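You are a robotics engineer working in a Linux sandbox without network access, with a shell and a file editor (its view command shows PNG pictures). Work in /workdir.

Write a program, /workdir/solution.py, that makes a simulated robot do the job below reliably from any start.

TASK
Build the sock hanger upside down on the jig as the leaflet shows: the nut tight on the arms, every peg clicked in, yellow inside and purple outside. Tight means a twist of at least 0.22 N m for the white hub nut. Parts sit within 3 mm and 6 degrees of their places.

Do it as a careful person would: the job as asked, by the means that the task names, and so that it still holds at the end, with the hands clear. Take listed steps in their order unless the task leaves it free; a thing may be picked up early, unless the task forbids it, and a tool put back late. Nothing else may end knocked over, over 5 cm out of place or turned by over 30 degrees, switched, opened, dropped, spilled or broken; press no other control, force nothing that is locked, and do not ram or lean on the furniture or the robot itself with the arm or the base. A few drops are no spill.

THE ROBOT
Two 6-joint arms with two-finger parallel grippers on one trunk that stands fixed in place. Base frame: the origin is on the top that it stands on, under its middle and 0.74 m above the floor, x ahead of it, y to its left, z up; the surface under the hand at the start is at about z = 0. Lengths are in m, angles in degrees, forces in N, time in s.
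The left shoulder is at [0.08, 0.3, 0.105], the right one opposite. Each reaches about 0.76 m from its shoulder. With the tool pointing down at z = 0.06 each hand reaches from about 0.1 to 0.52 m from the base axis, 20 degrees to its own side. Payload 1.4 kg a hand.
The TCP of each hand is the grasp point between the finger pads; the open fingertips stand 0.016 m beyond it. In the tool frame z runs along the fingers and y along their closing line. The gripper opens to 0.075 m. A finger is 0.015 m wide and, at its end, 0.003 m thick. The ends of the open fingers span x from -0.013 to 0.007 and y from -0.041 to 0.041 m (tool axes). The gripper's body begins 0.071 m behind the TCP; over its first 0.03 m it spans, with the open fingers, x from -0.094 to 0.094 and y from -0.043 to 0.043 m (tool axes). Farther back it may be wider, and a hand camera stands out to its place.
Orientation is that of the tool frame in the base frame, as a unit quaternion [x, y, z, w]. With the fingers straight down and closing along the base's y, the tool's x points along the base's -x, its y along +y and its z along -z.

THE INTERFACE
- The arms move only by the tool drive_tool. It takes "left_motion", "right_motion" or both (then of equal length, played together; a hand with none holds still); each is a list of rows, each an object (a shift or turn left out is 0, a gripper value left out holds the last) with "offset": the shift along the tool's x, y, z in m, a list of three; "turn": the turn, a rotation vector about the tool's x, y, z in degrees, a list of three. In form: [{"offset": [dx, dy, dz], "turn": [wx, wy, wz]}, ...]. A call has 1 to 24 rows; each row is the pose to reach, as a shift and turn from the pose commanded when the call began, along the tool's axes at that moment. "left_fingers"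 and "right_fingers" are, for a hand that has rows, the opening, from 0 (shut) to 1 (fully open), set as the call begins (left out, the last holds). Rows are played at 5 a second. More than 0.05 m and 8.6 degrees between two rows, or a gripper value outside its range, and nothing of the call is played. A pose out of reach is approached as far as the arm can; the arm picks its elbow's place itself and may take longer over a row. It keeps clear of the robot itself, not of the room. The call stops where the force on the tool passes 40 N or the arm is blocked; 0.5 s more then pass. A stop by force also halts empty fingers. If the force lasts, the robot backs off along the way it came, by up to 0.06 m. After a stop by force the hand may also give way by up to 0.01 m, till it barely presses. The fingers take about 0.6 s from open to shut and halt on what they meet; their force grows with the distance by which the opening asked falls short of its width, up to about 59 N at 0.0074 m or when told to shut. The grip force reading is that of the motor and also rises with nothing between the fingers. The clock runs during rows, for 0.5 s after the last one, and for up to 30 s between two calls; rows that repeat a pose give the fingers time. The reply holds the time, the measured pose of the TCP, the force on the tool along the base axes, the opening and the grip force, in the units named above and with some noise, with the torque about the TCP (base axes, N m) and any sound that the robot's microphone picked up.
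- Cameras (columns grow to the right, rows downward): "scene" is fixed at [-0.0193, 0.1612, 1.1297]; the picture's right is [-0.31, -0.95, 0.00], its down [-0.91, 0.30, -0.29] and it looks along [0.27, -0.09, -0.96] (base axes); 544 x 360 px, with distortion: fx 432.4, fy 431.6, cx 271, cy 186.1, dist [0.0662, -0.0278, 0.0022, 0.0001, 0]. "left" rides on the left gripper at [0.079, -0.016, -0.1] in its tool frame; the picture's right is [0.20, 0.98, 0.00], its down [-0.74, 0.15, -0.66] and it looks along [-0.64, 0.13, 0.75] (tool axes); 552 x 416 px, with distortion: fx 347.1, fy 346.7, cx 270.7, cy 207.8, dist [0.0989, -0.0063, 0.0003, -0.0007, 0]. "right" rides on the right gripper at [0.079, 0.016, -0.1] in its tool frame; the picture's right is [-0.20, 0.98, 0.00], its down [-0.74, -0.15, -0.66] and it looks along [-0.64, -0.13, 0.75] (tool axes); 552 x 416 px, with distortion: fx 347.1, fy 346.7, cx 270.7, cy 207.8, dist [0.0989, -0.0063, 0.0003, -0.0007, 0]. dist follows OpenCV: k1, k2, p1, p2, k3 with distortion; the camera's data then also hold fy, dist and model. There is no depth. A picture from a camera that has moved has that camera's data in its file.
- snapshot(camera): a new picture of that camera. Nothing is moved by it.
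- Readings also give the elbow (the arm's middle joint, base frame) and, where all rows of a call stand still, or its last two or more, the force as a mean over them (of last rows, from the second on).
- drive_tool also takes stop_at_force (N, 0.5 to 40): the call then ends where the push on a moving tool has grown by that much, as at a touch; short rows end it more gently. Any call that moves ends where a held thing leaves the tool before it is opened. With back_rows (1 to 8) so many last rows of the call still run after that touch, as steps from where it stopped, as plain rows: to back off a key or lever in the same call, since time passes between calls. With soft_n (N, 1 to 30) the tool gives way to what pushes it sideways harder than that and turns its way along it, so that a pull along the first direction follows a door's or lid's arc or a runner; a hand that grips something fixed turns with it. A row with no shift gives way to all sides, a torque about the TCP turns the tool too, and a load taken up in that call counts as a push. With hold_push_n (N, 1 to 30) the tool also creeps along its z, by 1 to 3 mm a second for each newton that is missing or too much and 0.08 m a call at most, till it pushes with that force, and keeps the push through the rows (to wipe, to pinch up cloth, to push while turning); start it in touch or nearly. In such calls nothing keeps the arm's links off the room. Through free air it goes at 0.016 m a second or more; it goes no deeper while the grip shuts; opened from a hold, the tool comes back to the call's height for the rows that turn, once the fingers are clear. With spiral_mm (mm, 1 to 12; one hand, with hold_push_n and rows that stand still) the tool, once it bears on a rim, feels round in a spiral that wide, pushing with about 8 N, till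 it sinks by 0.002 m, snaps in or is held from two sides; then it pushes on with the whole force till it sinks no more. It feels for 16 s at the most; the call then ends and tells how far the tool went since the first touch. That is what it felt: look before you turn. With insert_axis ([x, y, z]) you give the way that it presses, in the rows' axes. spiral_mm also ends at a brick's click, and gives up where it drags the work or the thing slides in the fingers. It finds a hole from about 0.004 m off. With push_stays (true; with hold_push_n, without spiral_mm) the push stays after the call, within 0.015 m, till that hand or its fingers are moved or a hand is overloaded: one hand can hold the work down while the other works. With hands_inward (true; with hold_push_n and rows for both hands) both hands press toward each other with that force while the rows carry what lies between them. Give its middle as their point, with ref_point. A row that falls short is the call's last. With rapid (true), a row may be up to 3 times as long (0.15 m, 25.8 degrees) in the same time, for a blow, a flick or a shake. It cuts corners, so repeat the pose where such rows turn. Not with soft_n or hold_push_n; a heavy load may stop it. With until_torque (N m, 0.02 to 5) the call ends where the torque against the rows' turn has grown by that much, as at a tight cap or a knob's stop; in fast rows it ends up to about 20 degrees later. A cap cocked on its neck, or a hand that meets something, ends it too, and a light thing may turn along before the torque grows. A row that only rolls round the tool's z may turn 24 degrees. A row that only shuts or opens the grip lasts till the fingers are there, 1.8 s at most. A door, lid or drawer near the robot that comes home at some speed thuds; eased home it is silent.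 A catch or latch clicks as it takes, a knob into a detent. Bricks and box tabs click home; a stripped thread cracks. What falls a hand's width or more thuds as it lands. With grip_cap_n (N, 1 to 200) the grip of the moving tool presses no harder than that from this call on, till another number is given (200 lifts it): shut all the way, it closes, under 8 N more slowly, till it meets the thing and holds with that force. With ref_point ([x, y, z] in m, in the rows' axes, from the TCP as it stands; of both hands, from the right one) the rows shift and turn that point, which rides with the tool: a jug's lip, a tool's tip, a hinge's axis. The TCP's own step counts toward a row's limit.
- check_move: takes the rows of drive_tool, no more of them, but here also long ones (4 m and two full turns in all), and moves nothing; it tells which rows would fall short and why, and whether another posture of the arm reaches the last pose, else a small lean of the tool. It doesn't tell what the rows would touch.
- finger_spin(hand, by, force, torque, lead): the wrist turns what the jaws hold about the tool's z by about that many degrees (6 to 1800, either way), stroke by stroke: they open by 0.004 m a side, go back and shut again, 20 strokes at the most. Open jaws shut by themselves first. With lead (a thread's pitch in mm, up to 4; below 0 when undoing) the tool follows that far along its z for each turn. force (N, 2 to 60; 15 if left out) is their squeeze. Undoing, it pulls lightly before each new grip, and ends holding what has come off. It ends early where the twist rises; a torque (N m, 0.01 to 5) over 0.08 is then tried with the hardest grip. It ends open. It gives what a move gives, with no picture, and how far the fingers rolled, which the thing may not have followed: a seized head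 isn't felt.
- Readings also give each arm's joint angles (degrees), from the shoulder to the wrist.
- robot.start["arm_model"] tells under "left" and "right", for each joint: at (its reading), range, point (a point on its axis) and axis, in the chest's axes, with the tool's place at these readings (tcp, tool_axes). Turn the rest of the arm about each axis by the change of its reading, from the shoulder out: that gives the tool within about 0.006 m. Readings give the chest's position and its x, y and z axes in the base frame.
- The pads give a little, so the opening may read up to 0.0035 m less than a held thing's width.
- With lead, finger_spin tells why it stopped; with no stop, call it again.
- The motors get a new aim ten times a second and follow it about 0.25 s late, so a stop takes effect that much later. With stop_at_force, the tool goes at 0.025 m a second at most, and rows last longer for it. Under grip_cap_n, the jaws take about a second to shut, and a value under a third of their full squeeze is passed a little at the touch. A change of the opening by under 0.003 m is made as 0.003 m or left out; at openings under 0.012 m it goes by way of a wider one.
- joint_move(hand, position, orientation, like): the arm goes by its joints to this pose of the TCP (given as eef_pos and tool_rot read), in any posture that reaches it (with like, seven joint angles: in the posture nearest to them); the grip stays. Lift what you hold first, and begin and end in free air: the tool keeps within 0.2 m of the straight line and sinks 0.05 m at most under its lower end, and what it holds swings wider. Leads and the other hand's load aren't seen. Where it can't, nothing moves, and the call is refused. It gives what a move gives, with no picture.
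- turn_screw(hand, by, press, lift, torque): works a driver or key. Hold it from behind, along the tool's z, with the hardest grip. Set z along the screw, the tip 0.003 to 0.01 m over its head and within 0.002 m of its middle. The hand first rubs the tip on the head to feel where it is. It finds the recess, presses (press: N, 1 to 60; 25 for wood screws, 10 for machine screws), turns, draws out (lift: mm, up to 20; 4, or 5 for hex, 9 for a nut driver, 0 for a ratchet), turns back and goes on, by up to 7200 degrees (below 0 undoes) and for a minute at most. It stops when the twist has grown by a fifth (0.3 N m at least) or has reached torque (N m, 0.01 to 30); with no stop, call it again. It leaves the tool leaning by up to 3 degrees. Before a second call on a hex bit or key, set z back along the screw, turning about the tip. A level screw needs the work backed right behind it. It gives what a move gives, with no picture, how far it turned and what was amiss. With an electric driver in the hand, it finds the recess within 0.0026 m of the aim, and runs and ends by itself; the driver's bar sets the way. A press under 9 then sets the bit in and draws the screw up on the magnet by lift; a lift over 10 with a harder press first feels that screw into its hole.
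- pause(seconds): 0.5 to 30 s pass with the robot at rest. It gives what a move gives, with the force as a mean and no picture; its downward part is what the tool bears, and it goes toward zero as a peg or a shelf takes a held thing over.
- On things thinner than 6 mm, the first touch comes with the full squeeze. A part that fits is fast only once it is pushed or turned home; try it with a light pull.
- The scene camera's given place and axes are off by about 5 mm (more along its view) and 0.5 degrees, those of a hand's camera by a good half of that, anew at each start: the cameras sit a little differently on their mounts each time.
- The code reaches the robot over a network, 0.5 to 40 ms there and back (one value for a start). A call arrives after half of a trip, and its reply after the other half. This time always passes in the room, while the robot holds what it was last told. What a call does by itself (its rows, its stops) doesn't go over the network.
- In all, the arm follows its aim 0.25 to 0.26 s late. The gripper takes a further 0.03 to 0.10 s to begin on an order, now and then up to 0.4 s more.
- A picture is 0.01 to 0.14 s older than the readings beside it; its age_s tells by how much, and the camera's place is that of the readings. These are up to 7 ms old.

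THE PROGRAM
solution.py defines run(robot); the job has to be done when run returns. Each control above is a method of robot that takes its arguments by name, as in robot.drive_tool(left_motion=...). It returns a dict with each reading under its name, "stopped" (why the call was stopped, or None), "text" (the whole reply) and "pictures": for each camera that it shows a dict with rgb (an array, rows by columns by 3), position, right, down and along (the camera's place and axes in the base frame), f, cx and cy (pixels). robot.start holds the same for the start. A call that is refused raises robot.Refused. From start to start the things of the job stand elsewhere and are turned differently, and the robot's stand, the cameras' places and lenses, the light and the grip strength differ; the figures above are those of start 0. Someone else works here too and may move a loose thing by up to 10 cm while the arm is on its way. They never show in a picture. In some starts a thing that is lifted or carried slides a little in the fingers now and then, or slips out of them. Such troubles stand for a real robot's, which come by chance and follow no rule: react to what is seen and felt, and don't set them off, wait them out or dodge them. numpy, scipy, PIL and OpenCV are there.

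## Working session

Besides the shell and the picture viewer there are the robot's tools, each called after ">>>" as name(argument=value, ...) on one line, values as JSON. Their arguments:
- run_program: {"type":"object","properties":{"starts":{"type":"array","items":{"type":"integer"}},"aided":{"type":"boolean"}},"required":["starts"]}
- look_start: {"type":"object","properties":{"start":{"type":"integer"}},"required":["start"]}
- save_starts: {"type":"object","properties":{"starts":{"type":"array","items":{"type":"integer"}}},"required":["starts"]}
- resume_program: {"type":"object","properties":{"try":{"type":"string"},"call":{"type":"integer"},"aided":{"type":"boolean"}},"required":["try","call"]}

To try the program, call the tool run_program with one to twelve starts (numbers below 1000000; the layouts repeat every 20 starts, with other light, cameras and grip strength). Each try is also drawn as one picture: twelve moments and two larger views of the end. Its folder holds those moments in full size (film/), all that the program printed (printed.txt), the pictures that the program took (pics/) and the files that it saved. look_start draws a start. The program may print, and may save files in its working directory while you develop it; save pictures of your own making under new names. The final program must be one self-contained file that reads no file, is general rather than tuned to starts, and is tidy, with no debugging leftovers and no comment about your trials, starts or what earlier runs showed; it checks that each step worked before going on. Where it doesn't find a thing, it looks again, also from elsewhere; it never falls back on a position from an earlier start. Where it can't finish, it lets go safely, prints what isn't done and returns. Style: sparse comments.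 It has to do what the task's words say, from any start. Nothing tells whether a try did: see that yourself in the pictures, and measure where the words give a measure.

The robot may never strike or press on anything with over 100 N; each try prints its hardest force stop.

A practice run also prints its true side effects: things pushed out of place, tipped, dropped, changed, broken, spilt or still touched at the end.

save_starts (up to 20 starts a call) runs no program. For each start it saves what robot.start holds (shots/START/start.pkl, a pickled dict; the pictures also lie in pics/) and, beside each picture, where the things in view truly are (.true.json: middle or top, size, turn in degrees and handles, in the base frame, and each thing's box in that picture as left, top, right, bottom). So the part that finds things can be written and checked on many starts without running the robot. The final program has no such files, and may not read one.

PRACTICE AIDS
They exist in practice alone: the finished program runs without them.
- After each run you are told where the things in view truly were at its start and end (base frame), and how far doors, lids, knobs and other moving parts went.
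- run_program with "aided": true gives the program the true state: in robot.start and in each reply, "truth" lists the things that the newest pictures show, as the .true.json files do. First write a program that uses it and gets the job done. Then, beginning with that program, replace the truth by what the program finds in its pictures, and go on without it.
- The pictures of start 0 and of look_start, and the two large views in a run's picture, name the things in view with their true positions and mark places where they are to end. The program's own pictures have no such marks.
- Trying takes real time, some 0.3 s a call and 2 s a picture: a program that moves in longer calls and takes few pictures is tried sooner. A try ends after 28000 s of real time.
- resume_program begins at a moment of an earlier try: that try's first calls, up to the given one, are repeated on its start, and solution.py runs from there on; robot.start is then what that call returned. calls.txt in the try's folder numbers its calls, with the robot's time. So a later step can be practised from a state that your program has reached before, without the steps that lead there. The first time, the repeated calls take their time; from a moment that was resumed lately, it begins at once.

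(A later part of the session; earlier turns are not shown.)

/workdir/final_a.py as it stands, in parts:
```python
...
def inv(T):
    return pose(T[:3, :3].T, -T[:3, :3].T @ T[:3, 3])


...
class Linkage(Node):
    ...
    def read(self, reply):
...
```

```bash
cd /workdir && cat src/motion.py
```

```text
# ------------------------------------------------------------------ motion

STAND = Shape([lathe([(58, 0), (58, 50), (45, 130)], n=10), box(-120, 30, -30, 30, 0, 700),
               *(lathe([(42, 0), (42, 75)], 60, y, 10) for y in (-300, 300)),
               *(box(20, 90, y - 100, y + 100, 0, 3) for y in (-300, 300))], step=3)
WALL = Shape([box(0, 900, -1500, 1500, 0, 1500)], step=500)
LEVERS = np.radians([0.5, 0.45, 0.4, 0.28, 0.2, 0.14])
PARKED = np.array([-50.0, -15.0, 100.0, 70.0, 90.0, 0.0])
FRICTION_LAG = np.array([0.15, 0.15, 0.22, 0.16, 0.16, 0.22])
SHAKE = np.outer(np.linspace(0.6, 0, 10) * (-1) ** np.arange(10), (1, 1, -1, 1, -1, 1))
STANDOFF, WIDE_OPEN = 0.03, 0.075
COMPLIANCE = np.array([0.74, 0.77, 0.74, 6.2, 7.0, 6.0])  # degrees per N m


def span(turns):
    """About how far the hand goes when the joints turn by so much."""
    return np.linalg.norm(turns * LEVERS, axis=-1)


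@functools.lru_cache(maxsize=None)
def hand_shape(side, opening_mm):
    y = -16 * SIDE[side]
    fingers = [(solid + (0, opening_mm / 2, 0)) * (1, s, 1)
               for solid in FINGER_SOLIDS for s in (1, -1)]
    return Shape([*fingers, box(-99, 8, -47, 47, -103, -59), box(62, 99, y - 19, y + 19, -123, -84),
                  lathe([(35, -205), (35, -103)], x=-44, n=8),
                  box(-10, 62, y - 14, y + 14, -126, -97)], step=1.0)


class Room:
    """All that one arm has to keep clear of, as it is known just now."""

    def __init__(self, hand, skip=()):
        self.hand, world, other = hand, hand.world, hand.other
        items = [(thing.kind.shape, thing.pose, 0.005 * (thing is world.leaflet))
                 for thing in world.present() if thing not in (*skip, hand.load)]
        parked, self.other_links = other.links(PARKED)
        items += [(STAND, np.eye(4), 0.0), (other.shape(), parked, 0.04)]
        if world.leaflet.known:
            items.append((WALL, world.wall(), 0.0))
        self.items = [(shape, inv(T), apply(T, shape.probes), extra) for shape, T, extra in items]
        self.centres = np.array([apply(T, shape.centre) for shape, T, _ in items])
        self.radii = np.array([shape.radius + extra for shape, _, extra in items])

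    def clearance(self, shape, T, cap=0.02):
        back, probes = inv(T), apply(T, shape.probes)
        least = min(cap, probes[:, 2].min())
        bounds = shape.distance(apply(back, self.centres)) - self.radii
        for k in np.flatnonzero(bounds < cap):
            obstacle, into, points, extra = self.items[k]
            least = min(least, obstacle.clearance(apply(into, probes), cap + extra) - extra,
                        shape.clearance(apply(back, points), cap + extra) - extra)
        return least

    def sift(self, tools, opening):
        """A quick, rough test of many tool poses: False where the hand has no room."""
        fine = self.hand.solve(tools)[1] > 4
        pts = apply_each(tools[fine], self.hand.shape(opening).probes[::9])
        hit = pts[..., 2] < 0
        for (obstacle, into, _, _), centre, radius in zip(self.items, self.centres, self.radii):
            if (np.linalg.norm(tools[fine, :3, 3] - centre, axis=1) < radius + 0.22).any():
                local = apply(into, pts)
                near = ((local > obstacle.low - 0.003) & (local < obstacle.high + 0.003)).all(-1)
                hit[near] |= obstacle.distance(local[near]) < 0.003
        fine[fine] = ~hit.any(1)
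        return fine

    def link_clearance(self, links, tool):
        shape = self.hand.shape(WIDE_OPEN)
        apart = np.linalg.norm(links[:, None] - self.other_links, axis=2) - LINK_RADII
        own = apply(inv(tool), links[:4, None]) - shape.probes
        near = shape.distance(apply(inv(tool), self.other_links))
        least = min((apart.min(1) - LINK_RADII).min() - 0.02, (near - LINK_RADII).min() - 0.02,
                    (np.linalg.norm(own, axis=2).min(1) - LINK_RADII[:4]).min() - 0.008)
        moving, radii = links[2:], LINK_RADII[2:]
        bounds = np.linalg.norm(moving[:, None] - self.centres, axis=2) - self.radii
        for k in np.flatnonzero(bounds.min(0) < 0.07):
            obstacle, into, _, extra = self.items[k]
            least = min(least, (obstacle.distance(apply(into, moving)) - radii).min() - extra)
        return least

    def pose_clearance(self, T, opening=None, loaded=True):
        q, room = self.hand.solve(T)
        return self.arm_clearance(q, opening, loaded, T) if room > 1 else -1.0

    def arm_clearance(self, q, opening=None, loaded=True, T=None):
        shape, load = self.hand.shape(opening), self.hand.load
        tool, links = self.hand.links(q)
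        tool = tool if T is None else T
        least = self.clearance(shape, tool)
        if load and loaded:
            least = min(least, self.clearance(load.kind.shape, tool @ load.local))
        return least if least < -0.005 else min(least, self.link_clearance(links, tool))

    def route(self, start, goal):
        """Waypoints in joint space; the way may be as tight as its ends only near to them."""
        ends = np.array([start, goal])
        tight = np.array([self.arm_clearance(q) for q in ends]) - 0.001

        def passable(a, b, margin=0.012):
            count = math.ceil(span(b - a) / 0.012) + 1
            order = np.argsort(np.arange(1, count + 1) * 0.618034 % 1) + 0.5
            return all(self.arm_clearance(q)
                       >= min(margin, (tight + 0.2 * (span(q - ends) - 0.03).clip(0)).min())
                       for q in a + np.outer(order / count, b - a))

        if passable(start, goal):
            return [goal]
        return self._hop(ends, passable) or self._burrow(ends, passable)

    def _hop(self, ends, passable):
        """The shortest way through a roadmap whose edges are checked as they are needed."""
        nodes = np.array([*ends, *(q for end in ends for q in self._detours(end, 42)
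                                   if passable(q, q))])
        lengths, checked = span(nodes[:, None] - nodes) + 0.05, set()
        for _ in range(600):
            cost, before = dijkstra(lengths, indices=1, return_predecessors=True)
            if np.isinf(cost[0]):
                break
            path = [0]
            while path[-1] != 1:
                path.append(before[path[-1]])
            for a, b in zip(path, path[1:]):
                if (a, b) not in checked and not passable(nodes[a], nodes[b]):
                    lengths[a, b] = lengths[b, a] = 0
                    break
                checked.add((a, b))
            else:
                return list(nodes[path[1:]])
        return None

    def _burrow(self, ends, passable):
        """A way through narrows, from random trees of short steps that grow until they meet."""
        trees = [[[end]] for end in ends]
        aims = [q for end in ends for q in self._detours(end, 900)]
        for aim in self.hand.world.rng.permutation(aims):
            reached = []
            for tree in trees:
                path = tree[span([branch[-1] for branch in tree] - aim).argmin()]
                for q in np.linspace(path[-1], aim, int(span(aim - path[-1]) / 0.02) + 2)[1:]:
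                    if not passable(path[-1], q, 0.006):
                        break
                    tree.append(path := [*path, q])
                else:
                    reached.append(path)
            if len(reached) == 2:
                return reached[0][1:] + reached[1][-2::-1]
        raise Setback("no clear way")

    def _detours(self, q, count):
        hand, rng = self.hand, self.hand.world.rng
        tool = hand.links(q)[0]
        out = direction(-SIDE[hand.side] * q[0])
        poses = [shifted(tool, d * way) for d in (0.02, 0.05, 0.1) for way in (UP, -tool[:3, 2])]
        poses += [shifted(tool, (0.04 + yaw % 60 / 700) * direction(yaw) + z * UP)
                  for yaw in range(0, 360, 30) for z in (0.01, 0.1)]
        for k in range(count):
            size = rng.uniform(0.2, 1) * (k < 30 or k % 2)
            T = spun(tool, np.cross(out, UP), size * rng.uniform(-10, 45), tool[:3, 3])
            T = spun(T, UP, rng.normal(0, 40) * (k > 30), tool[:3, 3])
            poses.append(shifted(T, size * 0.17 * UP + rng.normal(0, 0.04, 3) * (1, 1, size)))
        joints, room = hand.solve(np.array(poses))
        tucked = [(q[0], *arm, 90, roll) for arm in ((-10, 100, 65), (5, 80, 60), (0, 75, 40))
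                  for roll in (q[5], 0)]
        return [*np.array(tucked), *joints[room > 2]][:count]


class Hand(Linkage):
    """Drives one arm to true poses."""

    def __init__(self, robot, world, side):
        super().__init__(world.belief, side)
        self.robot, self.world = robot, world
        self.reply, self.sounds = robot.start, ""
        self.read(robot.start)
        self.command = self.posture.joints

    def shape(self, opening=None):
        opening = self.posture.opening if opening is None else opening
        return hand_shape(self.side, math.ceil(opening * 500) * 2)

    def solve(self, T):
        return inverse(self.side, inv(self.base) @ T, self.bias)

    def joints_for(self, T):
        q, room = self.solve(T)
        if room < 0:
            raise Setback("out of reach")
        return q + self.bias - self.bias_at(q)

    def call(self, control, **arguments):
        try:
            self.reply = getattr(self.robot, control)(**arguments)
        except self.robot.Refused as refusal:
            raise Setback(str(refusal)) from refusal
        self.read(self.reply)
        self.sounds += str(self.reply.get("heard", ""))
        return self.reply

    def play(self, path, opening=None, **options):
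        """Play joint positions as rows."""
        if opening is not None:
            options[f"{self.side}_fingers"] = float(np.clip(opening / WIDE_OPEN, 0, 1))
        for first in range(0, len(path), 24):
            back = inv(forward(self.side, self.command))
            moves = [back @ forward(self.side, q) for q in path[first:first + 24]]
            options[f"{self.side}_motion"] = [
                {"offset": move[:3, 3].tolist(), "turn": np.degrees(rotvec(move[:3, :3])).tolist()}
                for move in moves]
            reply = self.call("drive_tool", **options)
            self.command = path[first:first + 24][-1]
            trouble = reply["stopped"] or next((key for key in reply if "reach" in key), None)
            note("play", self, trouble)  # DEV
            if trouble:
                self.command = self.posture.joints
            if self.load and self.posture.opening < 0.002:
                trouble = f"the {self.load} slipped out"
                self.world.lose(self.load)
                self.load = None
            if trouble:
                raise Setback(trouble)

    def rows(self, start, goal):
        for count in itertools.count(1):
            path = np.linspace(start, goal, count + 1)
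            poses = [forward(self.side, q) for q in path]
            if (np.array(list(map(gap, poses, poses[1:]))) < (0.035, 7.5)).all():
                return list(path[1:])

    def resync(self):
        """Command the pose outright; rows are relative, so their small errors add up."""
        T = forward(self.side, self.command)
        with contextlib.suppress(Setback):
            self.call("joint_move", hand=self.side, position=T[:3, 3].tolist(),
                      orientation=Rotation.from_matrix(T[:3, :3]).as_quat().tolist(),
                      like=list(self.reply[f"{self.side}_joint angles"]))

    def travel(self, goal, opening=None):
        """Go to a pose or to joint angles by a way that touches nothing."""
        if goal is not PARKED:
            self.other.park()
        goal = self.joints_for(goal) if np.ndim(goal) == 2 else np.array(goal, float)
        if opening is not None and abs(opening - self.posture.opening) > 0.002:
            self.free_fingers(opening)
        path = [self.command]
        for q in Room(self).route(self.posture.joints, goal):
            path += [*self.rows(path[-1], q), q]
        self.play(path[1:])
        self.resync()

    def free_fingers(self, opening):
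        """Set the opening, after drawing back as far as it takes to have room for that."""
        room, widths = Room(self), np.linspace(self.posture.opening, opening, 3)[1:]
        for rise in (0.0, 0.03, 0.06, 0.1):
            for T in (self.pose @ flat(0, 0, -rise, 0), shifted(self.pose, rise * UP)):
                if all(room.pose_clearance(T, width) > 0.005 for width in widths):
                    if rise:
                        self.travel(T)
                    return self.set_fingers(opening, 1)
        self.park()
        return self.set_fingers(opening, 1)

    def park(self):
        if abs(self.posture.joints - PARKED).max() > 3:
            self.travel(PARKED)

    def slide(self, T, pace=0.01, opening=None, **options):
        """Go straight to a nearby pose, leading each joint by the lag that friction causes."""
        distance, turn = gap(self.pose, T)
        count = math.ceil(max(distance / pace, turn / 5, 0.1))
        self.trace([between(self.pose, T, (k + 1) / count) for k in range(count)],
                   opening, **options)

    def back_off(self):
        for distance in (STANDOFF, STANDOFF / 2):
            with contextlib.suppress(Setback):
                return self.slide(self.pose @ pose(None, (0, 0, -distance)), 0.006)
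        return None

    def trace(self, poses, opening=None, **options):
        last, path = self.posture.joints, [self.command]
        lead = np.clip((self.command - last) / FRICTION_LAG, -1, 1)
        for q in map(self.joints_for, poses):
            lead, last = np.clip(lead + (q - last) / 0.05, -1, 1), q
            path += self.rows(path[-1], q + lead * FRICTION_LAG)
        self.play(path[1:] + path[-1:], opening, **options)

    def strain(self, q, point, force):
        """How far the command has to lie beyond q for the soft joints to push at a point."""
        _, points, axes = chain(self.side, q + self.bias)
        J = twists(apply(self.base, points) - point, axes @ self.base[:3, :3].T)
        return COMPLIANCE * np.degrees(J[:3].T @ force)

    def push(self, poses, point, forces, shake=False, **options):
        """Go through the poses, or stay at one, pressing straight down with each force in turn."""
        path, point = [self.command], apply(inv(self.pose), point)
        for k, T in enumerate(np.broadcast_to(poses, (len(forces), 4, 4))):
            q = self.joints_for(T) + shake * SHAKE[min(k, len(SHAKE) - 1)]
            path += self.rows(path[-1], q + self.strain(q, apply(T, point), -forces[k] * UP))
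        self.play(path[1:], **options)

    def settle(self, T, tolerance=0.0006):
        """Shake the joints about a pose, ever less, so that friction leaves them in the middle."""
        for attempt in range(4):
            q = self.joints_for(T)
            if attempt:
                self.command = q + np.clip((self.posture.joints - q) / 2, -0.3, 0.3)
            self.play(self.rows(self.command, q) + list(q + SHAKE * (1 + attempt / 5)))
            note("settle", (T - self.pose)[:3, 3] * 1000)  # DEV
            if np.linalg.norm((T - self.pose)[:3, 3] * (1, 1, 0.15)) < tolerance:
                break

    def sees(self, T, pts):
        """Which points the camera would have in view, past the hand and its load, from T."""
        pts, eye = apply(inv(T), pts), self.camera.local[:3, 3]
        x, y, z = apply(inv(self.camera.local), pts).T
        shown = (abs(x) < 0.7 * z) & (abs(y) < 0.53 * z)
        for thing in filter(None, (*self.parts, self.load)):
            back = inv(thing.local)
            shown &= ~thing.kind.shape.blocks(apply(back, eye), apply(back, pts))
        return shown

    def set_fingers(self, opening, rows=2, **options):
        self.play([self.command] * rows, opening, **options)
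        return self.posture.opening

    def picture(self):
        return View(self.robot.snapshot(camera=self.side)["pictures"][self.side], self)
```

View /workdir/runs/034_start120/film.png

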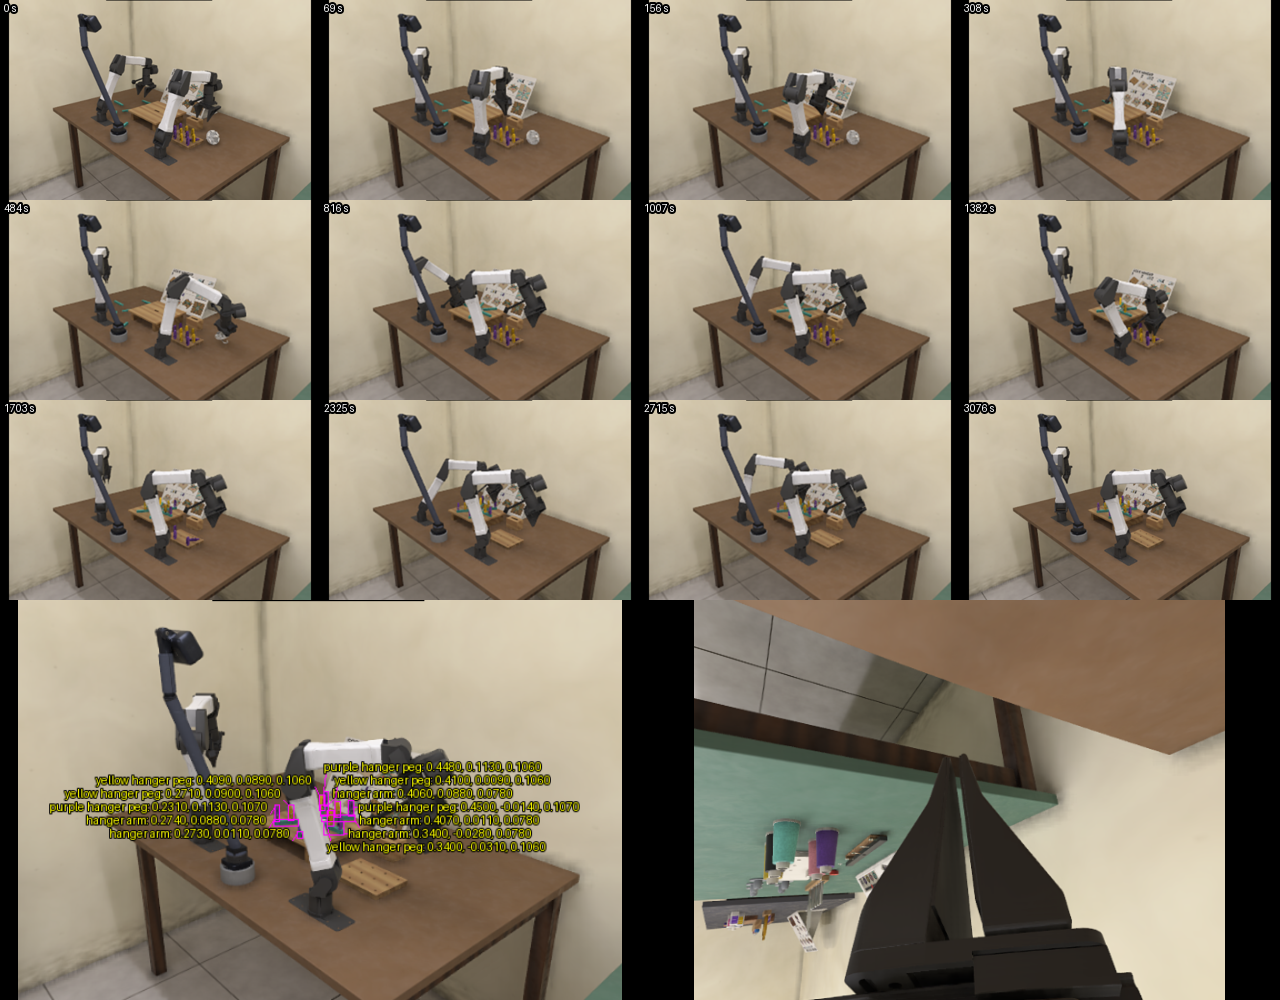

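```bash
cd /workdir && cat src/kin.py | sed -n 40,200p; ls runs/034_start120/pics | sed -n 5,14p; cat runs/034_start120/pics/$(ls runs/034_start120/pics | grep json | sed -n 8p)
```

```text
def about(axis, deg):
    return rotation(unit(axis) * math.radians(deg))


def pose(R=None, p=(0, 0, 0)):
    T = np.eye(4)
    if R is not None:
        T[:3, :3] = R
    T[:3, 3] = p
    return T


def flat(x, y, z, yaw):
    return pose(about(UP, yaw), (x, y, z))


def inv(T):
    return pose(T[:3, :3].T, -T[:3, :3].T @ T[:3, 3])


def apply(T, pts):
    return np.asarray(pts, float) @ T[:3, :3].T + T[:3, 3]


def apply_each(poses, pts):
    return pts @ poses[:, :3, :3].swapaxes(1, 2) + poses[:, None, :3, 3]


def shifted(T, d):
    return pose(T[:3, :3], T[:3, 3] + d)


def nudged(T, twist):
    return T @ pose(rotation(twist[3:]), twist[:3])


def spun(T, axis, deg, centre):
    return pose(about(axis, deg), centre) @ shifted(T, -np.asarray(centre))


def adjoint(T):
    A = np.zeros((6, 6))
    A[:3, :3] = A[3:, 3:] = T[:3, :3]
    A[:3, 3:] = np.cross(T[:3, 3], T[:3, :3].T).T
    return A


def heading(v):
    return math.degrees(math.atan2(v[1], v[0]))


def direction(deg):
    return np.array([math.cos(math.radians(deg)), math.sin(math.radians(deg)), 0.0])


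def angle(a, b):
    return math.degrees(math.acos(np.clip(unit(a) @ unit(b), -1, 1)))


def gap(A, B):
    """Distance (m) and angle (degrees) between two poses."""
    cos = (np.trace(A[:3, :3].T @ B[:3, :3]) - 1) / 2
    return np.linalg.norm(A[:3, 3] - B[:3, 3]), math.degrees(math.acos(np.clip(cos, -1, 1)))


def between(A, B, s):
    turn = rotvec(A[:3, :3].T @ B[:3, :3])
    return pose(A[:3, :3] @ rotation(turn * s), A[:3, 3] * (1 - s) + B[:3, 3] * s)


def frame(z, x_hint, p):
    z = unit(z)
    y = unit(np.cross(z, x_hint))
    return pose(np.column_stack([np.cross(y, z), y, z]), p)


def downward(p, yaw, lean=0.0):
    """Tool pose with the camera facing along yaw and the fingers leaning that way."""
    R = about(UP, yaw) @ about((0, 1, 0), 180.0 - lean)
    return pose(R, p)


# -------------------------------------------------------------- kinematics

JOINT_LOW = np.array([-148.0, -88.0, 2.0, -88.0, 2.0, -118.0])
JOINT_HIGH = np.array([173.0, 118.0, 175.0, 88.0, 178.0, 118.0])
JOINT_ZERO = np.array([0.0, 0.0, 90.0, 90.0, 90.0, 0.0])
JOINT_POINTS = np.array([[0.06, 0.3, 0.064], [0.08, 0.3, 0.105], [0.08, 0.3, 0.369],
                         [0.325, 0.3, 0.429], [0.325, 0.3, 0.355], [0.325, 0.3, 0.355]])
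JOINT_AXES = np.array([[0, 0, -1], [0, 1, 0], [0, 1, 0], [0, 1, 0], [1, 0, 0], [0, 0, 1]], float)
TCP_AT_ZERO = np.array([0.281, 0.3, 0.1887])
WRIST_IN_TOOL = np.array([-0.044, 0.0, -0.1663])
LINK_RADII = np.array([49, 42, 42, 42, 44, 55, 45, 38, 38, 46, 42]) / 1000


def chain(side, q):
    """Tool pose, and a point on and the direction of every joint axis."""
    s = SIDE[side]
    R, t = np.eye(3), np.zeros(3)
    points, axes = np.empty((6, 3)), np.empty((6, 3))
    for k, turn in enumerate(np.radians(q - JOINT_ZERO)):
        point, axis = JOINT_POINTS[k] * (1, s, 1), JOINT_AXES[k] * (s, 1, s)
        points[k], axes[k] = R @ point + t, R @ axis
        R = R @ rotation(axis * turn)
        t = points[k] - R @ point
    return pose(R * (-1, 1, -1), R @ (TCP_AT_ZERO * (1, s, 1)) + t), points, axes


def forward(side, q):
    return chain(side, q)[0]


def inverse(side, T, bias=0.0):
    """Elbow-up joint angles for tool poses, and the degrees left to the nearest limit."""
    s = SIDE[side]
    wrist = T[..., :3, :3] @ WRIST_IN_TOOL + T[..., :3, 3] - (0.06, 0.3 * s, 0.105)
    azimuth = np.arctan2(wrist[..., 1], wrist[..., 0])
    cos, sin = np.cos(azimuth)[..., None], np.sin(azimuth)[..., None]
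    R = T[..., :3, :3] * (-1, 1, -1)
    ahead, aside = cos * R[..., 0, :] + sin * R[..., 1, :], cos * R[..., 1, :] - sin * R[..., 0, :]
    pitch = np.arctan2(ahead[..., 2], R[..., 2, 2])
    sway = np.arcsin(np.clip(-aside[..., 2], -1, 1))
    roll = np.arctan2(aside[..., 0], aside[..., 1])
    r = np.hypot(wrist[..., 0], wrist[..., 1]) - 0.02 + 0.074 * np.sin(pitch)
    h = wrist[..., 2] + 0.074 * np.cos(pitch)
    upper, fore, crook = 0.264, math.hypot(0.245, 0.06), math.atan2(0.06, 0.245)
    stretch = (r * r + h * h - upper ** 2 - fore ** 2) / (2 * upper * fore)
    bend = np.arccos(np.clip(stretch, -1, 1))
    shoulder = np.arctan2(r, h) - np.arctan2(fore * np.sin(bend), upper + fore * np.cos(bend))
    elbow = bend + crook
    nod = (pitch - shoulder - elbow) % (2 * math.pi) - math.pi
    q = np.degrees(np.stack([-s * azimuth, shoulder, elbow, nod, s * sway, s * roll], -1))
    q += np.subtract((0, 0, 0, 0, 90, 0), bias)
    room = np.minimum(q - JOINT_LOW, JOINT_HIGH - q).min(-1)
    return q, np.minimum(room, 500 * (1 - stretch))


def twists(points, axes):
    """Base-frame twists, as columns, of turns by one degree about the given axes."""
    return np.vstack([np.cross(points, axes).T, np.transpose(axes)]) * math.radians(1)


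def gravity_torques(side, q):
    tool, points, axes = chain(side, q)
    centres = np.array([(points[1] + points[2]) / 2, (points[2] + points[3]) / 2, points[4],
                        apply(tool, (-0.035, 0, -0.1))])
    borne = (np.arange(6)[:, None] <= (1, 2, 3, 5)) * np.array([1.3, 1.0, 0.6, 0.8]) * 9.8
    levers = borne @ centres - borne.sum(1, keepdims=True) * points
    return (np.cross(levers, -UP) * axes).sum(1)
000_scene.json
000_scene.png
012_left.json
012_left.png
015_left.json
015_left.png
019_left.json
019_left.png
022_left.json
022_left.png
{"position": [0.0666, 0.0995, 0.2607], "right": [-0.5212, 0.8518, -0.0546], "down": [0.6267, 0.4254, 0.653], "along": [0.5794, 0.3061, -0.7555], "f": 347.1, "cx": 270.7, "cy": 207.8, "fy": 346.7, "dist": [0.0989, -0.0063, 0.0003, -0.0007, 0], "model": "radial", "age_s": 0.021}
```

```bash
cd /workdir && cat dev/rec.py; cat dev/sum.py | head -60
```

```text
# ---- DEV recorder
import pickle, time, sys, traceback, zlib
np.set_printoptions(precision=2, suppress=True, linewidth=200)
LOG = []; TXT = []; DEV = {}
def say(*a):
    TXT.append(f"[{len(LOG)-1}] " + ' '.join(str(x) if not isinstance(x, float) else f'{x:.4g}' for x in a))
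def note(kind, *a):
    if kind == 'fit':
        v, t, fit, share, doubt, x = a
        DEV.setdefault('fits', []).append(f"{str(t)[:3]}{'*' if t is getattr(v.hand,'load',0) else ''} {fit.score*100:.0f} s{share*100:.0f} r{doubt:.0f} x{x:.0f}")
    elif kind == 'play':
        h, trouble = a; r = h.reply; s = h.side
        LOG[-1]['cmd'] = h.command; LOG[-1]['q'] = h.posture.joints
        extra = {k: v for k, v in r.items() if not k.startswith(('left_', 'right_', 'chest')) and 'joints allow' not in k and k not in ('clock', 'text', 'pictures', 'stopped', 'truth')}
        say('  ', s[0], r['clock'], 'tcp', h.pose[:3, 3] * 1e3, 'lag', (forward(s, h.command)[:3, 3] - r[s + '_eef_pos']) * 1e3, 'F', r.get(s + '_mean force', r[s + '_ft_force']), 'M', r[s + '_moment'], 'w', r[s + '_gripper_width'], r[s + '_grip_force'], trouble or '', extra or '')
    elif kind == 'look':
        v = a[0]; w = v.hand.world; b = inv(v.camera)
        LOG[-1]['state'] = dict(cam=v.camera, tool=v.hand.pose, opening=v.posture.opening, things={k: t.pose for k, t in enumerate(w.things) if t.known}, hands=[(h.errors.copy(), h.parent.local, h.camera.local) for h in sorted((v.hand, v.hand.other), key=lambda h: h.side)])
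        f = DEV.pop('fits', []); pg = [x for x in f if x[:4] in ('yel ', 'pur ')]; ok = [x for x in pg if int(x.split()[1]) > 60 and int(x.split('x')[-1]) < 20]
        say('  look', '|'.join(x for x in f if x not in ok)[-420:], f'+{len(ok)}pegs')
    elif kind == 'move':
        dump(); p, m = a
        if DROPS and m.hand.load and DEV.setdefault('drops', 0) < 4 and DEV['rng'].random() < DROPS[p.kind.name]: DEV['drops'] += 1; DEV['drop'] = m.hand.side
        say('PUT ' if m.hand.load else 'PICK', p, p.centre, m.hand.side, 'cost', float(m.cost), 'w', m.grasp.width, 'at', apply(m.grasp.tool, PAD) * 1e3, 'lean', round(angle((p.pose @ m.grasp.tool)[:3, 2], -UP)), round(angle((m.seat.pose @ m.grasp.tool)[:3, 2], -UP)), 'to', m.seat.pose[:3, 3], 'tilt', round(angle(p.pose[:3, 2], UP)), round(angle(m.seat.pose[:3, 2], UP)), m.seat.final, 'cpu', round(time.process_time()))
    elif kind == 'drag':
        dump(); say('DRAG', *a)
    elif kind == 'mark':
        dump(); say('MARK')
    elif kind == 'settle':
        TXT[-1] += f' settle {a[0]}'
    elif kind == 'setback':
        dump(); say('SETBACK', a[0], [f.name for f in traceback.extract_tb(a[0].__traceback__)][1:])
    elif kind == 'found':
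        say('  found', a[1], a[1].centre)
    else:
        say(kind, *a)
ATTRS = 'local errors posture command exact clearest share last_place'.split()
def dump():
    b = DEV['builder']; w = b.world; N = w.belief.nodes; ix = lambda n: None if n is None else N.index(n)
    LOG[-1]['dump'] = zlib.compress(pickle.dumps(dict(cov=w.belief.cov, former=w.former_places, tight=b.tight, seats={ix(p): (ix(p.seat.holder), *p.seat[1:]) for p in w.parts if p.seat}, traces={k: np.float16(v) for k, v in w.traces.items()}, nodes=[({a: tuple(getattr(n, a)) if a == 'posture' else getattr(n, a) for a in ATTRS if hasattr(n, a)}, ix(n.parent), ix(getattr(n, 'load', None))) for n in N])))
def undump(b, blob):
    D = pickle.loads(zlib.decompress(blob)); w = b.world; N = w.belief.nodes; w.former_places = D['former']; w.traces = {k: np.float64(v) for k, v in D['traces'].items()}
    for n, (A, p, l) in zip(N, D['nodes']):
        for a, v in A.items(): setattr(n, a, Posture(*v) if a == 'posture' else v)
        n.parent = None if p is None else N[p]
        if l is not None: n.load = N[l]
    for h in b.hands: h.take(h.posture)
    b.tight = D.get('tight')
    for k, s in D.get('seats', {}).items(): N[k].seat = Seat(N[s[0]], *s[1:])
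    w.belief.cov = D['cov']
RESUME = None
CAP = 4000
DROPS = None
if RESUME:
    Lookout.survey = lambda s: undump(DEV['builder'], __import__('base64').b64decode(RESUME[min(RESUME, key=lambda c: abs(c - LOG[0]['r']['clock']))])); Lookout.calibrate = lambda s: None
class Rec:
    def __init__(s, robot):
        s.robot = robot; s.start = robot.pause(seconds=.5) if RESUME else robot.start; s.Refused = robot.Refused
        DEV['rng'] = np.random.default_rng(int(abs(sum(s.start['left_eef_pos']) * 1e4)))
        LOG.append(dict(call='start', r=s.pack(s.start)))
    def pack(s, r):
        r = dict(r); r['pictures'] = {k: dict(p, rgb=cv2.imencode('.png', p['rgb'])[1]) for k, p in (r.get('pictures') or {}).items()}
        return r
    def __getattr__(s, name):
        def f(**kw):
            side = DEV.get('drop')
            if side and side + '_motion' in kw:
                del DEV['drop']; rows = kw[side + '_motion']; n = DEV['rng'].integers(1, len(rows) + 1); still = [{}] * 2
                s.robot.drive_tool(**{side + '_motion': rows[:n]}); w = DEV['builder'].hands[side == 'right'].posture.opening
                s.robot.drive_tool(**{side + '_motion': still, side + '_fingers': min(1, (w + .012) / .075)})
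                r = s.robot.drive_tool(**{side + '_motion': still * 2, side + '_fingers': 0.}); r['stopped'] = 'DROP'; LOG.append(dict(call=name, kw=kw, r=s.pack(r))); say('DROPPED', n, len(rows), r[side + '_eef_pos'], r[side + '_gripper_width']); return r
            try: r = getattr(s.robot, name)(**kw)
            except s.Refused as e:
                LOG.append(dict(call=name, kw=kw, refused=str(e))); say('REFUSED', e); raise
            LOG.append(dict(call=name, kw=kw, r=s.pack(r)))
            if r.get('clock', 0) > LOG[0]['r']['clock'] + CAP or time.process_time() > 900: raise KeyboardInterrupt('dev cap')
            if len(LOG) % 20 == 0: open('trace.txt', 'w').write('\n'.join(TXT) + '\n')
            return r
        return f
_run = run
def run(robot):
    t0 = time.process_time()
    try: _run(Rec(robot))
    except BaseException as e: say(traceback.format_exc()); print('EXC', repr(e), [f.name for f in traceback.extract_tb(e.__traceback__)][-3:])
    print('cpu', round(time.process_time() - t0))
    pickle.dump(LOG, open('log.pkl', 'wb')); open('trace.txt', 'w').write('\n'.join(TXT) + '\n')
import re,sys,glob,itertools
for s in sys.argv[1:]:
    d=sorted(glob.glob(f'/workdir/runs/*_start{s}'))[-1]; out=[]
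    for l in open(d+'/trace.txt'):
        m=re.match(r'\[(\d+)\] +((DROPPED|SETBACK|stale|slip|touch|gone|DRAG \(|tight|search|REFUSED|doubled|found).*)',l)
        if not m or m[3]=='found' and int(m[1])<112: continue
        t=re.sub(r'np.float\d+|the | lies otherwise than thought| \[.install.*|array','',m[2]); t=re.sub(r'(search [a-z ]+) \[.*',r'\1',t); t=re.sub(r'0(\.\d\d\d?)\d*',r'\1',t); t=re.sub(' +',' ',t).replace('yellow peg','yel').replace('purple peg','pur').replace("can't be reached",'NR').replace('SETBACK','!')
        out.append((m[1],t[:60]))
    print('==',s,'; '.join(f"{g[0][0]} {k}"+(f' x{len(g)}' if len(g)>1 else '') for k,g in ((k,list(g)) for k,g in itertools.groupby(out,lambda o:o[1])))[:1500])
```

```bash
cd /workdir && cat > dev/tl.py <<'E'
import sys,json,glob,os,numpy as np
d=sorted(glob.glob(f'/workdir/runs/*_start{sys.argv[1]}'))[-1] if ':' not in sys.argv[1] else '/workdir/runs/%s_start%s'%tuple(sys.argv[1].split(':'))
a,b=int(sys.argv[2]),int(sys.argv[3])
L=[l.split() for l in open(d+'/calls.txt')]
t0=0;out=''
def tcp(f,side):
    j=json.load(open(f)); C=np.eye(4); C[:3,:3]=np.array([j['right'],j['down'],j['along']]).T; C[:3,3]=j['position']
    s=1 if side=='left' else -1
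    M=np.eye(4); M[:3,:3]=np.array([[.2*s,.98,0],[-.74,.15*s,-.66],[-.64,.13*s,.75]]).T; M[:3,3]=(.079,-.016*s,-.1)
    return C@np.linalg.inv(M)
for l in L:
    n,t,name=int(l[0]),float(l[1]),l[3]
    if a<=n<=b:
        if name=='snapshot':
            f=glob.glob(d+'/pics/%03d_*.json'%n)
            if f:
                side=f[0].split('_')[-1][:-5]; T=tcp(f[0],side)
                out+=f' [{n} {side[0]} %d,%d,%d]\n'%tuple(T[:3,3]*1000)
            else: out+=' S?'
        else: out+=(' %.1f'%(t-t0) if name=='drive_tool' else ' J' if t-t0<1.1 else ' J%.1f'%(t-t0))+' '.join(l[4:])
    t0=t
print(out.replace('\n',''))
E
python3 dev/tl.py 120 1 430; awk '{print $4,$5,$6}' runs/034_start120/calls.txt | sort | uniq -c
```

```text
 2.0 J 1.9 J 2.4 J 1.2 1.4 J S? 1.8 J S? 1.5 J S? 2.1 J [19 l 162,81,199] 3.8 J [22 l 145,117,158] 1.8 J S? 2.6 J S? 3.2 J S? 1.6 J S? 1.8 J S? 3.4 J [40 l 257,438,199] 2.8 J 1.2 2.2 J S? 2.0 J S? 1.6 J S? 2.6 J S? 3.8 J [58 r 256,-163,199] 1.8 J [61 r 161,-83,198] 2.5 J S? 3.2 J S? 1.6 J S? 1.8 J S? 3.4 J [76 r 297,-256,160] 30.7 J 3.6 J S? 3.8 J S? 3.7 J S? 3.4 J [90 r 138,-465,160] 5.6 1.1 J S? 4.1 J 2.7 J S? 3.9 J S? 3.6 J S? 3.8 J S? 5.1 J S? 3.2 J S? 1.0 4.1 J [118 r 321,-236,138] 2.9 S? 1.6 2.8 1.1 1.6 1.3 S? 5.5 J S? 3.5 S? 2.9 2.7 2.8 1.9 1.8 2.5 S? 4.1 1.0 S? 2.9 1.9 1.8 1.9 2.6 S? 4.3 1.2 S? 5.0 2.8 1.8 1.7 1.9 2.6 S? 2.3 0.9 S? 2.8 2.8 1.7 1.8 1.7 2.6 S? 2.3 1.1 S? 2.8 2.0 1.7 1.8 2.5 S? 2.2 1.0 S? 4.8 1.8 1.7 1.8 2.5 [185 r 343,42,128] 2.2 1.2 [188 r 343,37,160] 2.9 1.7 1.8 1.7 2.6 S? 2.3 1.1 S? 2.8 1.8 1.7 2.0 2.5 S? 2.2 1.2 1.0 J S? 1.4 S? 3.0 2.7 2.7 2.0 1.7 2.0 2.5 S? 2.3 1.1 S? 2.9 2.8 1.9 1.8 1.7 2.6 S? 2.4 1.1 S? 5.7 1.9 1.8 1.7 2.6 S? 2.3 1.2 S? 3.0 2.7 2.8 2.7 2.0 1.8 1.7 2.5 S? 2.3 1.1 [252 r 345,43,128] 3.0 1.9 1.8 1.7 2.6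 S? 2.3 0.9 S? 5.6 2.8 1.9 1.8 1.7 2.6 S? 2.3 1.2 S? 3.0 1.9 1.8 1.9 2.6 S? 2.4 1.1 S? 3.0 2.8 1.9 1.8 1.7 2.6 S? 2.3 1.2 7.5 0.9 J S? 5.3 [295 r 345,41,127] 5.7 2.8 2.7 2.8 2.3 2.2 1.1 1.8 S? 1.9 1.4 J S? 2.2 J S? 5.2 J S? 1.2 3.6 J S? 3.0 S? 1.7 2.7 1.2 1.5 1.4 [326 r 343,44,127] 6.0 J S? 1.5 S? 3.0 2.7 2.8 2.7 1.8 1.7 1.7 2.0 1.2 2.5 S? 1.3 1.8 [345 r 379,-431,83] 5.6 J 3.8 J S? 1.3 5.2 J S? 3.2 S? 2.0 2.7 1.2 1.6 1.3 S? 3.7 J S? 1.9 S? 3.2 1.6 2.5 [371 r 340,35,166] 1.4 1.8 S? 2.0 3.0 J S? 4.5 J S? 3.0 J S? 1.5 3.0 J [388 r 338,25,123] 2.9 S? 1.7 2.7 1.2 1.5 1.4 S? 5.5 J S? 1.5 S? 3.1 2.7 1.8 2.5 [406 l 197,340,31] 1.5 1.7 [409 l 444,105,109] 1.2 2.8 J S? 1.1 4.2 J S? 2.8 S? 1.7 2.7 1.1 1.6 1.3 S? 4.9 J S? 1.5 S?
   1281 drive_tool  
    250 joint_move  
    390 snapshot  
```

```bash
cd /workdir && python3 - <<'E'
import re
s=open('dev/tl.py').read()
s=s.replace("t0=0;out=''","t0=0;out=''\nP=sorted((f for f in glob.glob(d+'/pics/*.json') if '/000_' not in f),key=lambda f:int(os.path.basename(f).split('_')[0]))\nPIC=dict(zip([int(l[0]) for l in L if l[3]=='snapshot'],P))")
s=s.replace("f=glob.glob(d+'/pics/%03d_*.json'%n)","f=[PIC[n]]")
open('dev/tl.py','w').write(s)
E
python3 dev/tl.py 120 110 410; ls runs/034_start120/pics/*.json | wc -l
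```

```text
 J [111 r 297,-191,142] 3.2 J [114 r 374,-360,130] 1.0 4.1 J [118 r 366,-424,86] 2.9 [120 r 369,-418,73] 1.6 2.8 1.1 1.6 1.3 [126 r 373,-412,66] 5.5 J [129 r 339,37,165] 3.5 [131 r 340,36,159] 2.9 2.7 2.8 1.9 1.8 2.5 [138 r 342,40,132] 4.1 1.0 [141 r 342,37,160] 2.9 1.9 1.8 1.9 2.6 [147 r 345,42,128] 4.3 1.2 [150 r 340,36,160] 5.0 2.8 1.8 1.7 1.9 2.6 [157 r 343,42,128] 2.3 0.9 [160 r 343,37,160] 2.8 2.8 1.7 1.8 1.7 2.6 [167 r 346,44,128] 2.3 1.1 [170 r 342,36,158] 2.8 2.0 1.7 1.8 2.5 [176 r 345,40,128] 2.2 1.0 [179 r 341,39,162] 4.8 1.8 1.7 1.8 2.5 [185 r 344,45,128] 2.2 1.2 [188 r 345,36,161] 2.9 1.7 1.8 1.7 2.6 [194 r 346,41,127] 2.3 1.1 [197 r 339,39,162] 2.8 1.8 1.7 2.0 2.5 [203 r 342,44,128] 2.2 1.2 1.0 J [208 r 340,36,167] 1.4 [210 r 341,35,160] 3.0 2.7 2.7 2.0 1.7 2.0 2.5 [218 r 345,43,128] 2.3 1.1 [221 r 343,37,160] 2.9 2.8 1.9 1.8 1.7 2.6 [228 r 344,43,128] 2.4 1.1 [231 r 340,37,159] 5.7 1.9 1.8 1.7 2.6 [237 r 341,42,128] 2.3 1.2 [240 r 344,38,162] 3.0 2.7 2.8 2.7 2.0 1.8 1.7 2.5 [249 r 346,42,128] 2.3 1.1 [252 r 341,36,159] 3.0 1.9 1.8 1.7 2.6 [258 r 345,41,127] 2.3 0.9 [261 r 341,39,161] 5.6 2.8 1.9 1.8 1.7 2.6 [268 r 343,44,128] 2.3 1.2 [271 r 344,35,161] 3.0 1.9 1.8 1.9 2.6 [277 r 345,42,127] 2.4 1.1 [280 r 340,39,161] 3.0 2.8 1.9 1.8 1.7 2.6 [287 r 343,44,127] 2.3 1.2 7.5 0.9 J [293 r 401,-422,91] 5.3 [295 r 401,-420,90] 5.7 2.8 2.7 2.8 2.3 2.2 1.1 1.8 [304 r 379,-431,83] 1.9 1.4 J [308 r 364,-455,128] 2.2 J [311 r 357,-485,124] 5.2 J [314 r 370,-473,132] 1.2 3.6 J [318 r 378,-420,78] 3.0 [320 r 381,-428,66] 1.7 2.7 1.2 1.5 1.4 [326 r 385,-436,60] 6.0 J [329 r 340,35,166] 1.5 [331 r 341,37,159] 3.0 2.7 2.8 2.7 1.8 1.7 1.7 2.0 1.2 2.5 [342 r 341,38,98] 1.3 1.8 [345 r 338,25,123] 5.6 J 3.8 J [350 l 198,296,92] 1.3 5.2 J [354 l 194,337,49] 3.2 [356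 l 194,338,36] 2.0 2.7 1.2 1.6 1.3 [362 l 197,340,31] 3.7 J [365 l 444,105,109] 1.9 [367 l 444,106,101] 3.2 1.6 2.5 [371 l 444,106,89] 1.4 1.8 [374 l 439,103,119] 2.0 3.0 J [378 l 409,157,138] 4.5 J [381 l 314,341,100] 3.0 J [384 l 359,309,140] 1.5 3.0 J [388 l 338,355,47] 2.9 [390 l 341,356,36] 1.7 2.7 1.2 1.5 1.4 [396 l 342,352,29] 5.5 J [399 l 339,-17,110] 1.5 [401 l 338,-17,100] 3.1 2.7 1.8 2.5 [406 l 338,-18,89] 1.5 1.7 [409 l 338,-12,118] 1.2
393
```

```bash
cd /workdir && python3 dev/tl.py 120 410 1130
```

```text
 1.2 2.8 J [413 l 131,112,141] 1.1 4.2 J [417 l 103,102,51] 2.8 [419 l 100,101,37] 1.7 2.7 1.1 1.6 1.3 [425 l 99,100,32] 4.9 J [428 l 341,129,109] 1.5 [430 l 342,128,102] 3.0 1.8 2.5 [434 l 341,128,88] 1.5 1.8 [437 l 341,134,116] 1.4 2.2 J [441 l 461,301,138] 1.1 1.6 J [445 l 496,341,49] 2.9 [447 l 495,340,34] 1.8 2.7 1.2 1.5 1.3 [453 l 494,340,26] 5.2 J [456 l 268,2,111] 1.6 [458 l 268,2,103] 3.3 1.7 2.6 [462 l 268,2,90] 1.6 1.7 [465 l 269,3,117] 1.4 4.3 J [469 l 334,455,142] 1.1 5.0 J [473 l 313,467,48] 3.0 [475 l 312,470,37] 1.7 2.7 1.1 1.6 1.3 [481 l 312,472,30] 5.3 J [484 l 390,12,113] 1.3 [486 l 392,15,102] 3.0 2.7 1.8 2.5 [491 l 392,12,90] 1.6 1.8 [494 l 387,15,118] 1.3 3.4 J [498 l 317,194,139] 1.4 4.6 J [502 l 292,233,50] 2.9 [504 l 297,233,38] 1.6 2.8 1.1 1.6 1.3 [510 l 302,234,31] 3.1 J [513 l 249,97,111] 1.4 [515 l 249,97,105] 3.0 2.7 2.8 1.7 2.6 [521 l 249,97,91] 1.2 1.8 [524 l 238,102,118] 1.2 2.0 J [528 l 241,75,165] 2.5 J [531 l 310,-18,218] 1.5 J [534 l 376,14,217] 2.5 J [537 l 409,156,138] 1.6 J [540 l 344,195,135] 2.2 J [543 l 282,50,209] 2.8 J [546 l 509,103,146] 5.4 J [549 l 516,58,100] 5.8 J 1.0 2.7 J [555 r 192,-334,91] 3.0 J [558 r 330,-517,69] 2.0 J [561 r 343,-504,87] 6.2 3.7 J [565 r 474,7,120] 6.7 1.1 J 5.4 0.9 J [572 l 488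,109,135] 9.7 1.9 J [576 l 502,86,97] 1.2 4.6 J [580 l 498,51,56] 2.8 2.7 [583 l 499,47,43] 1.6 2.8 0.9 1.6 1.3 [589 l 501,45,42] 4.0 J [592 l 337,45,146] 2.1 J [595 l 334,47,151] 1.1 [597 l 335,49,145] 2.9 2.0 0.9 2.6 [602 l 334,48,128] 1.1 1.7 [605 l 327,53,155] 1.2 2.5 J [609 l 330,39,152] 2.3 2.8 2.1 5.8 1.1 5.0 J [617 l 334,42,123] 1.1 2.8 2.3 7.4 0.9 5.1 J [625 l 335,42,121] 1.1 2.8 2.5 5.8 0.9 5.2 J [633 l 335,42,121] 1.1 2.8 2.5 5.8 1.1 5.0 J [641 l 335,42,119] 1.1 2.8 2.1 6.2 0.9 5.0 J [649 l 334,43,118] 1.1 2.8 2.5 6.2 1.1 5.2 J [657 l 335,42,118] 1.1 2.8 2.1 5.8 1.1 5.0 J [665 l 336,41,116] 1.1 2.8 2.1 7.0 0.9 5.0 J [673 l 334,43,116] 1.0 2.8 2.3 7.0 1.1 5.0 J [681 l 335,42,115] 1.1 2.8 2.5 6.5 1.0 5.0 J [689 l 335,42,114] 1.1 2.7 2.2 5.7 1.2 4.9 J [697 l 335,42,113] 1.1 2.7 2.4 6.1 1.2 4.9 J [705 l 335,43,114] 1.1 2.7 2.4 5.7 1.2 4.9 J [713 l 335,42,111] 1.1 2.7 2.2 5.3 1.2 4.9 J [721 l 335,42,112] 1.1 2.7 2.2 3.1 1.2 2.5 J [729 l 335,42,110] 1.1 2.8 1.5 1.0 0.9 1.1 0.9 0.9 1.0 0.9 1.0 0.9 0.9 1.0 1.0 0.9 0.9 1.0 0.9 1.0 0.9 1.2 1.7 J [754 l 334,41,110] 1.9 4.5 J 1.0 2.8 J [761 r 309,-290,79] 3.2 [763 r 312,-290,66] 1.7 2.7 1.2 1.9 [768 r 319,-291,50] 1.7 [770 r 319,-291,70] 3.4 J [773 r 338,-36,143] 1.3 [775 r 340,-39,133] 2.9 2.7 2.8 2.7 1.8 2.5 [782 r 340,-39,127] 1.3 1.1 1.1 2.4 1.2 1.7 [789 r 329,-39,146] 4.9 J [792 r 320,-261,80] 2.9 [794 r 320,-254,69] 1.7 2.7 1.2 1.5 [799 r 320,-247,52] 1.8 [801 r 320,-246,72] 4.1 J [804 r 406,81,144] 1.3 [806 r 411,77,136] 2.8 1.8 2.5 [810 r 409,78,126] 1.2 1.2 1.1 2.4 0.9 1.8 [817 r 397,71,143] 1.1 5.2 J [821 r 260,-339,79] 2.9 [823 r 265,-337,67] 1.7 2.7 1.2 1.5 [828 r 270,-338,50] 1.8 [830 r 270,-337,72] 4.0 J [833 r 411,-1,143] 1.3 [835 r 410,0,131] 2.8 2.8 1.7 2.6 [840 r 411,0,129] 1.1 1.0 [843 r 411,-1,135] 2.9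 1.7 2.6 [847 r 410,0,127] 1.3 1.2 1.1 1.2 2.3 1.2 1.7 [855 r 406,-11,145] 5.7 J 0.9 5.6 3.0 J [862 l 224,-186,92] 2.8 [864 l 222,-189,77] 1.7 2.7 1.2 1.5 [869 l 223,-196,63] 1.8 [871 l 223,-196,86] 4.4 J [874 l 342,128,147] 1.3 [876 l 339,127,140] 2.9 1.8 2.5 [880 l 340,127,133] 1.3 1.3 1.2 1.1 1.2 2.3 1.2 1.7 [889 l 340,139,153] 4.8 J 5.3 J [894 r 275,-256,84] 2.9 [896 r 272,-253,70] 1.7 2.8 1.1 1.6 [901 r 272,-247,53] 1.8 [903 r 272,-248,74] 3.6 J [906 r 271,-4,145] 1.3 [908 r 272,-2,138] 2.9 1.8 2.5 [912 r 272,-3,129] 1.3 1.2 1.1 1.2 2.3 1.2 1.7 [920 r 263,-8,149] 5.4 J 1.0 5.6 3.7 J [927 l 223,-273,90] 2.8 2.8 [930 l 221,-283,78] 1.7 2.7 1.2 1.5 [935 l 222,-295,67] 1.8 [937 l 222,-295,92] 6.5 5.4 5.3 5.4 1.7 J [944 l 266,86,152] 1.3 [946 l 264,86,144] 2.9 1.7 2.6 [950 l 265,85,135] 1.3 1.1 1.2 2.3 1.2 1.7 [957 l 246,94,151] 4.2 J 0.9 3.0 J [963 r 279,-303,86] 2.8 [965 r 278,-296,74] 1.6 2.8 1.1 1.6 [970 r 279,-287,58] 1.8 [972 r 278,-287,79] 5.8 3.5 J [976 r 456,-19,146] 1.3 [978 r 457,-19,137] 2.9 2.8 1.7 2.5 [983 r 459,-19,131] 1.3 1.2 1.1 1.2 2.3 1.2 1.7 [991 r 446,-12,148] 1.1 5.7 1.1 J [996 r 311,-194,81] 2.8 [998 r 314,-195,67] 1.6 2.8 0.9 1.5 [1003 r 320,-195,50] 1.7 [1005 r 320,-195,71] 2.3 J [1008 r 342,-86,141] 1.3 [1010 r 343,-84,135] 2.9 1.7 2.6 [1014 r 344,-85,126] 1.3 1.1 1.2 2.3 1.2 1.7 [1021 r 333,-85,145] 4.7 J 1.0 5.6 3.0 J [1028 l 223,-229,92] 2.9 2.7 [1031 l 222,-236,76] 1.6 2.8 1.1 1.6 [1036 l 223,-245,64] 1.8 [1038 l 224,-244,88] 5.8 0.7 J [1042 l 442,111,161] 1.9 [1044 l 442,111,140] 2.9 1.7 2.6 [1048 l 441,109,131] 1.3 1.2 1.1 2.3 1.2 1.8 [1055 l 428,101,149] 5.2 J 4.6 J [1060 r 275,-205,86] 2.9 [1062 r 274,-203,73] 1.7 2.7 1.1 1.6 [1067 r 274,-200,55] 1.8 [1069 r 274,-201,75] 3.4 J [1072 r 232,-27,147] 1.3 [1074 r 233,-27,138] 2.9 1.7 2.6 [1078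 r 233,-27,131] 1.3 1.2 1.1 1.2 2.3 1.2 1.7 [1086 r 227,-29,153] 5.4 J 1.0 6.6 4.8 J [1093 l 222,-314,84] 2.8 [1095 l 223,-326,75] 1.6 2.7 1.1 1.6 [1100 l 223,-339,63] 1.8 [1102 l 224,-338,86] 5.8 J [1105 l 219,110,147] 1.4 [1107 l 218,109,137] 3.0 1.7 2.6 [1111 l 219,107,132] 1.1 1.0 [1114 l 219,110,136] 3.0 1.8 2.5 [1118 l 221,109,131] 1.2 1.1 [1121 l 218,112,137] 3.0 1.7 2.5 [1125 l 220,109,130] 1.3 1.2 1.1 1.2 0.9
```

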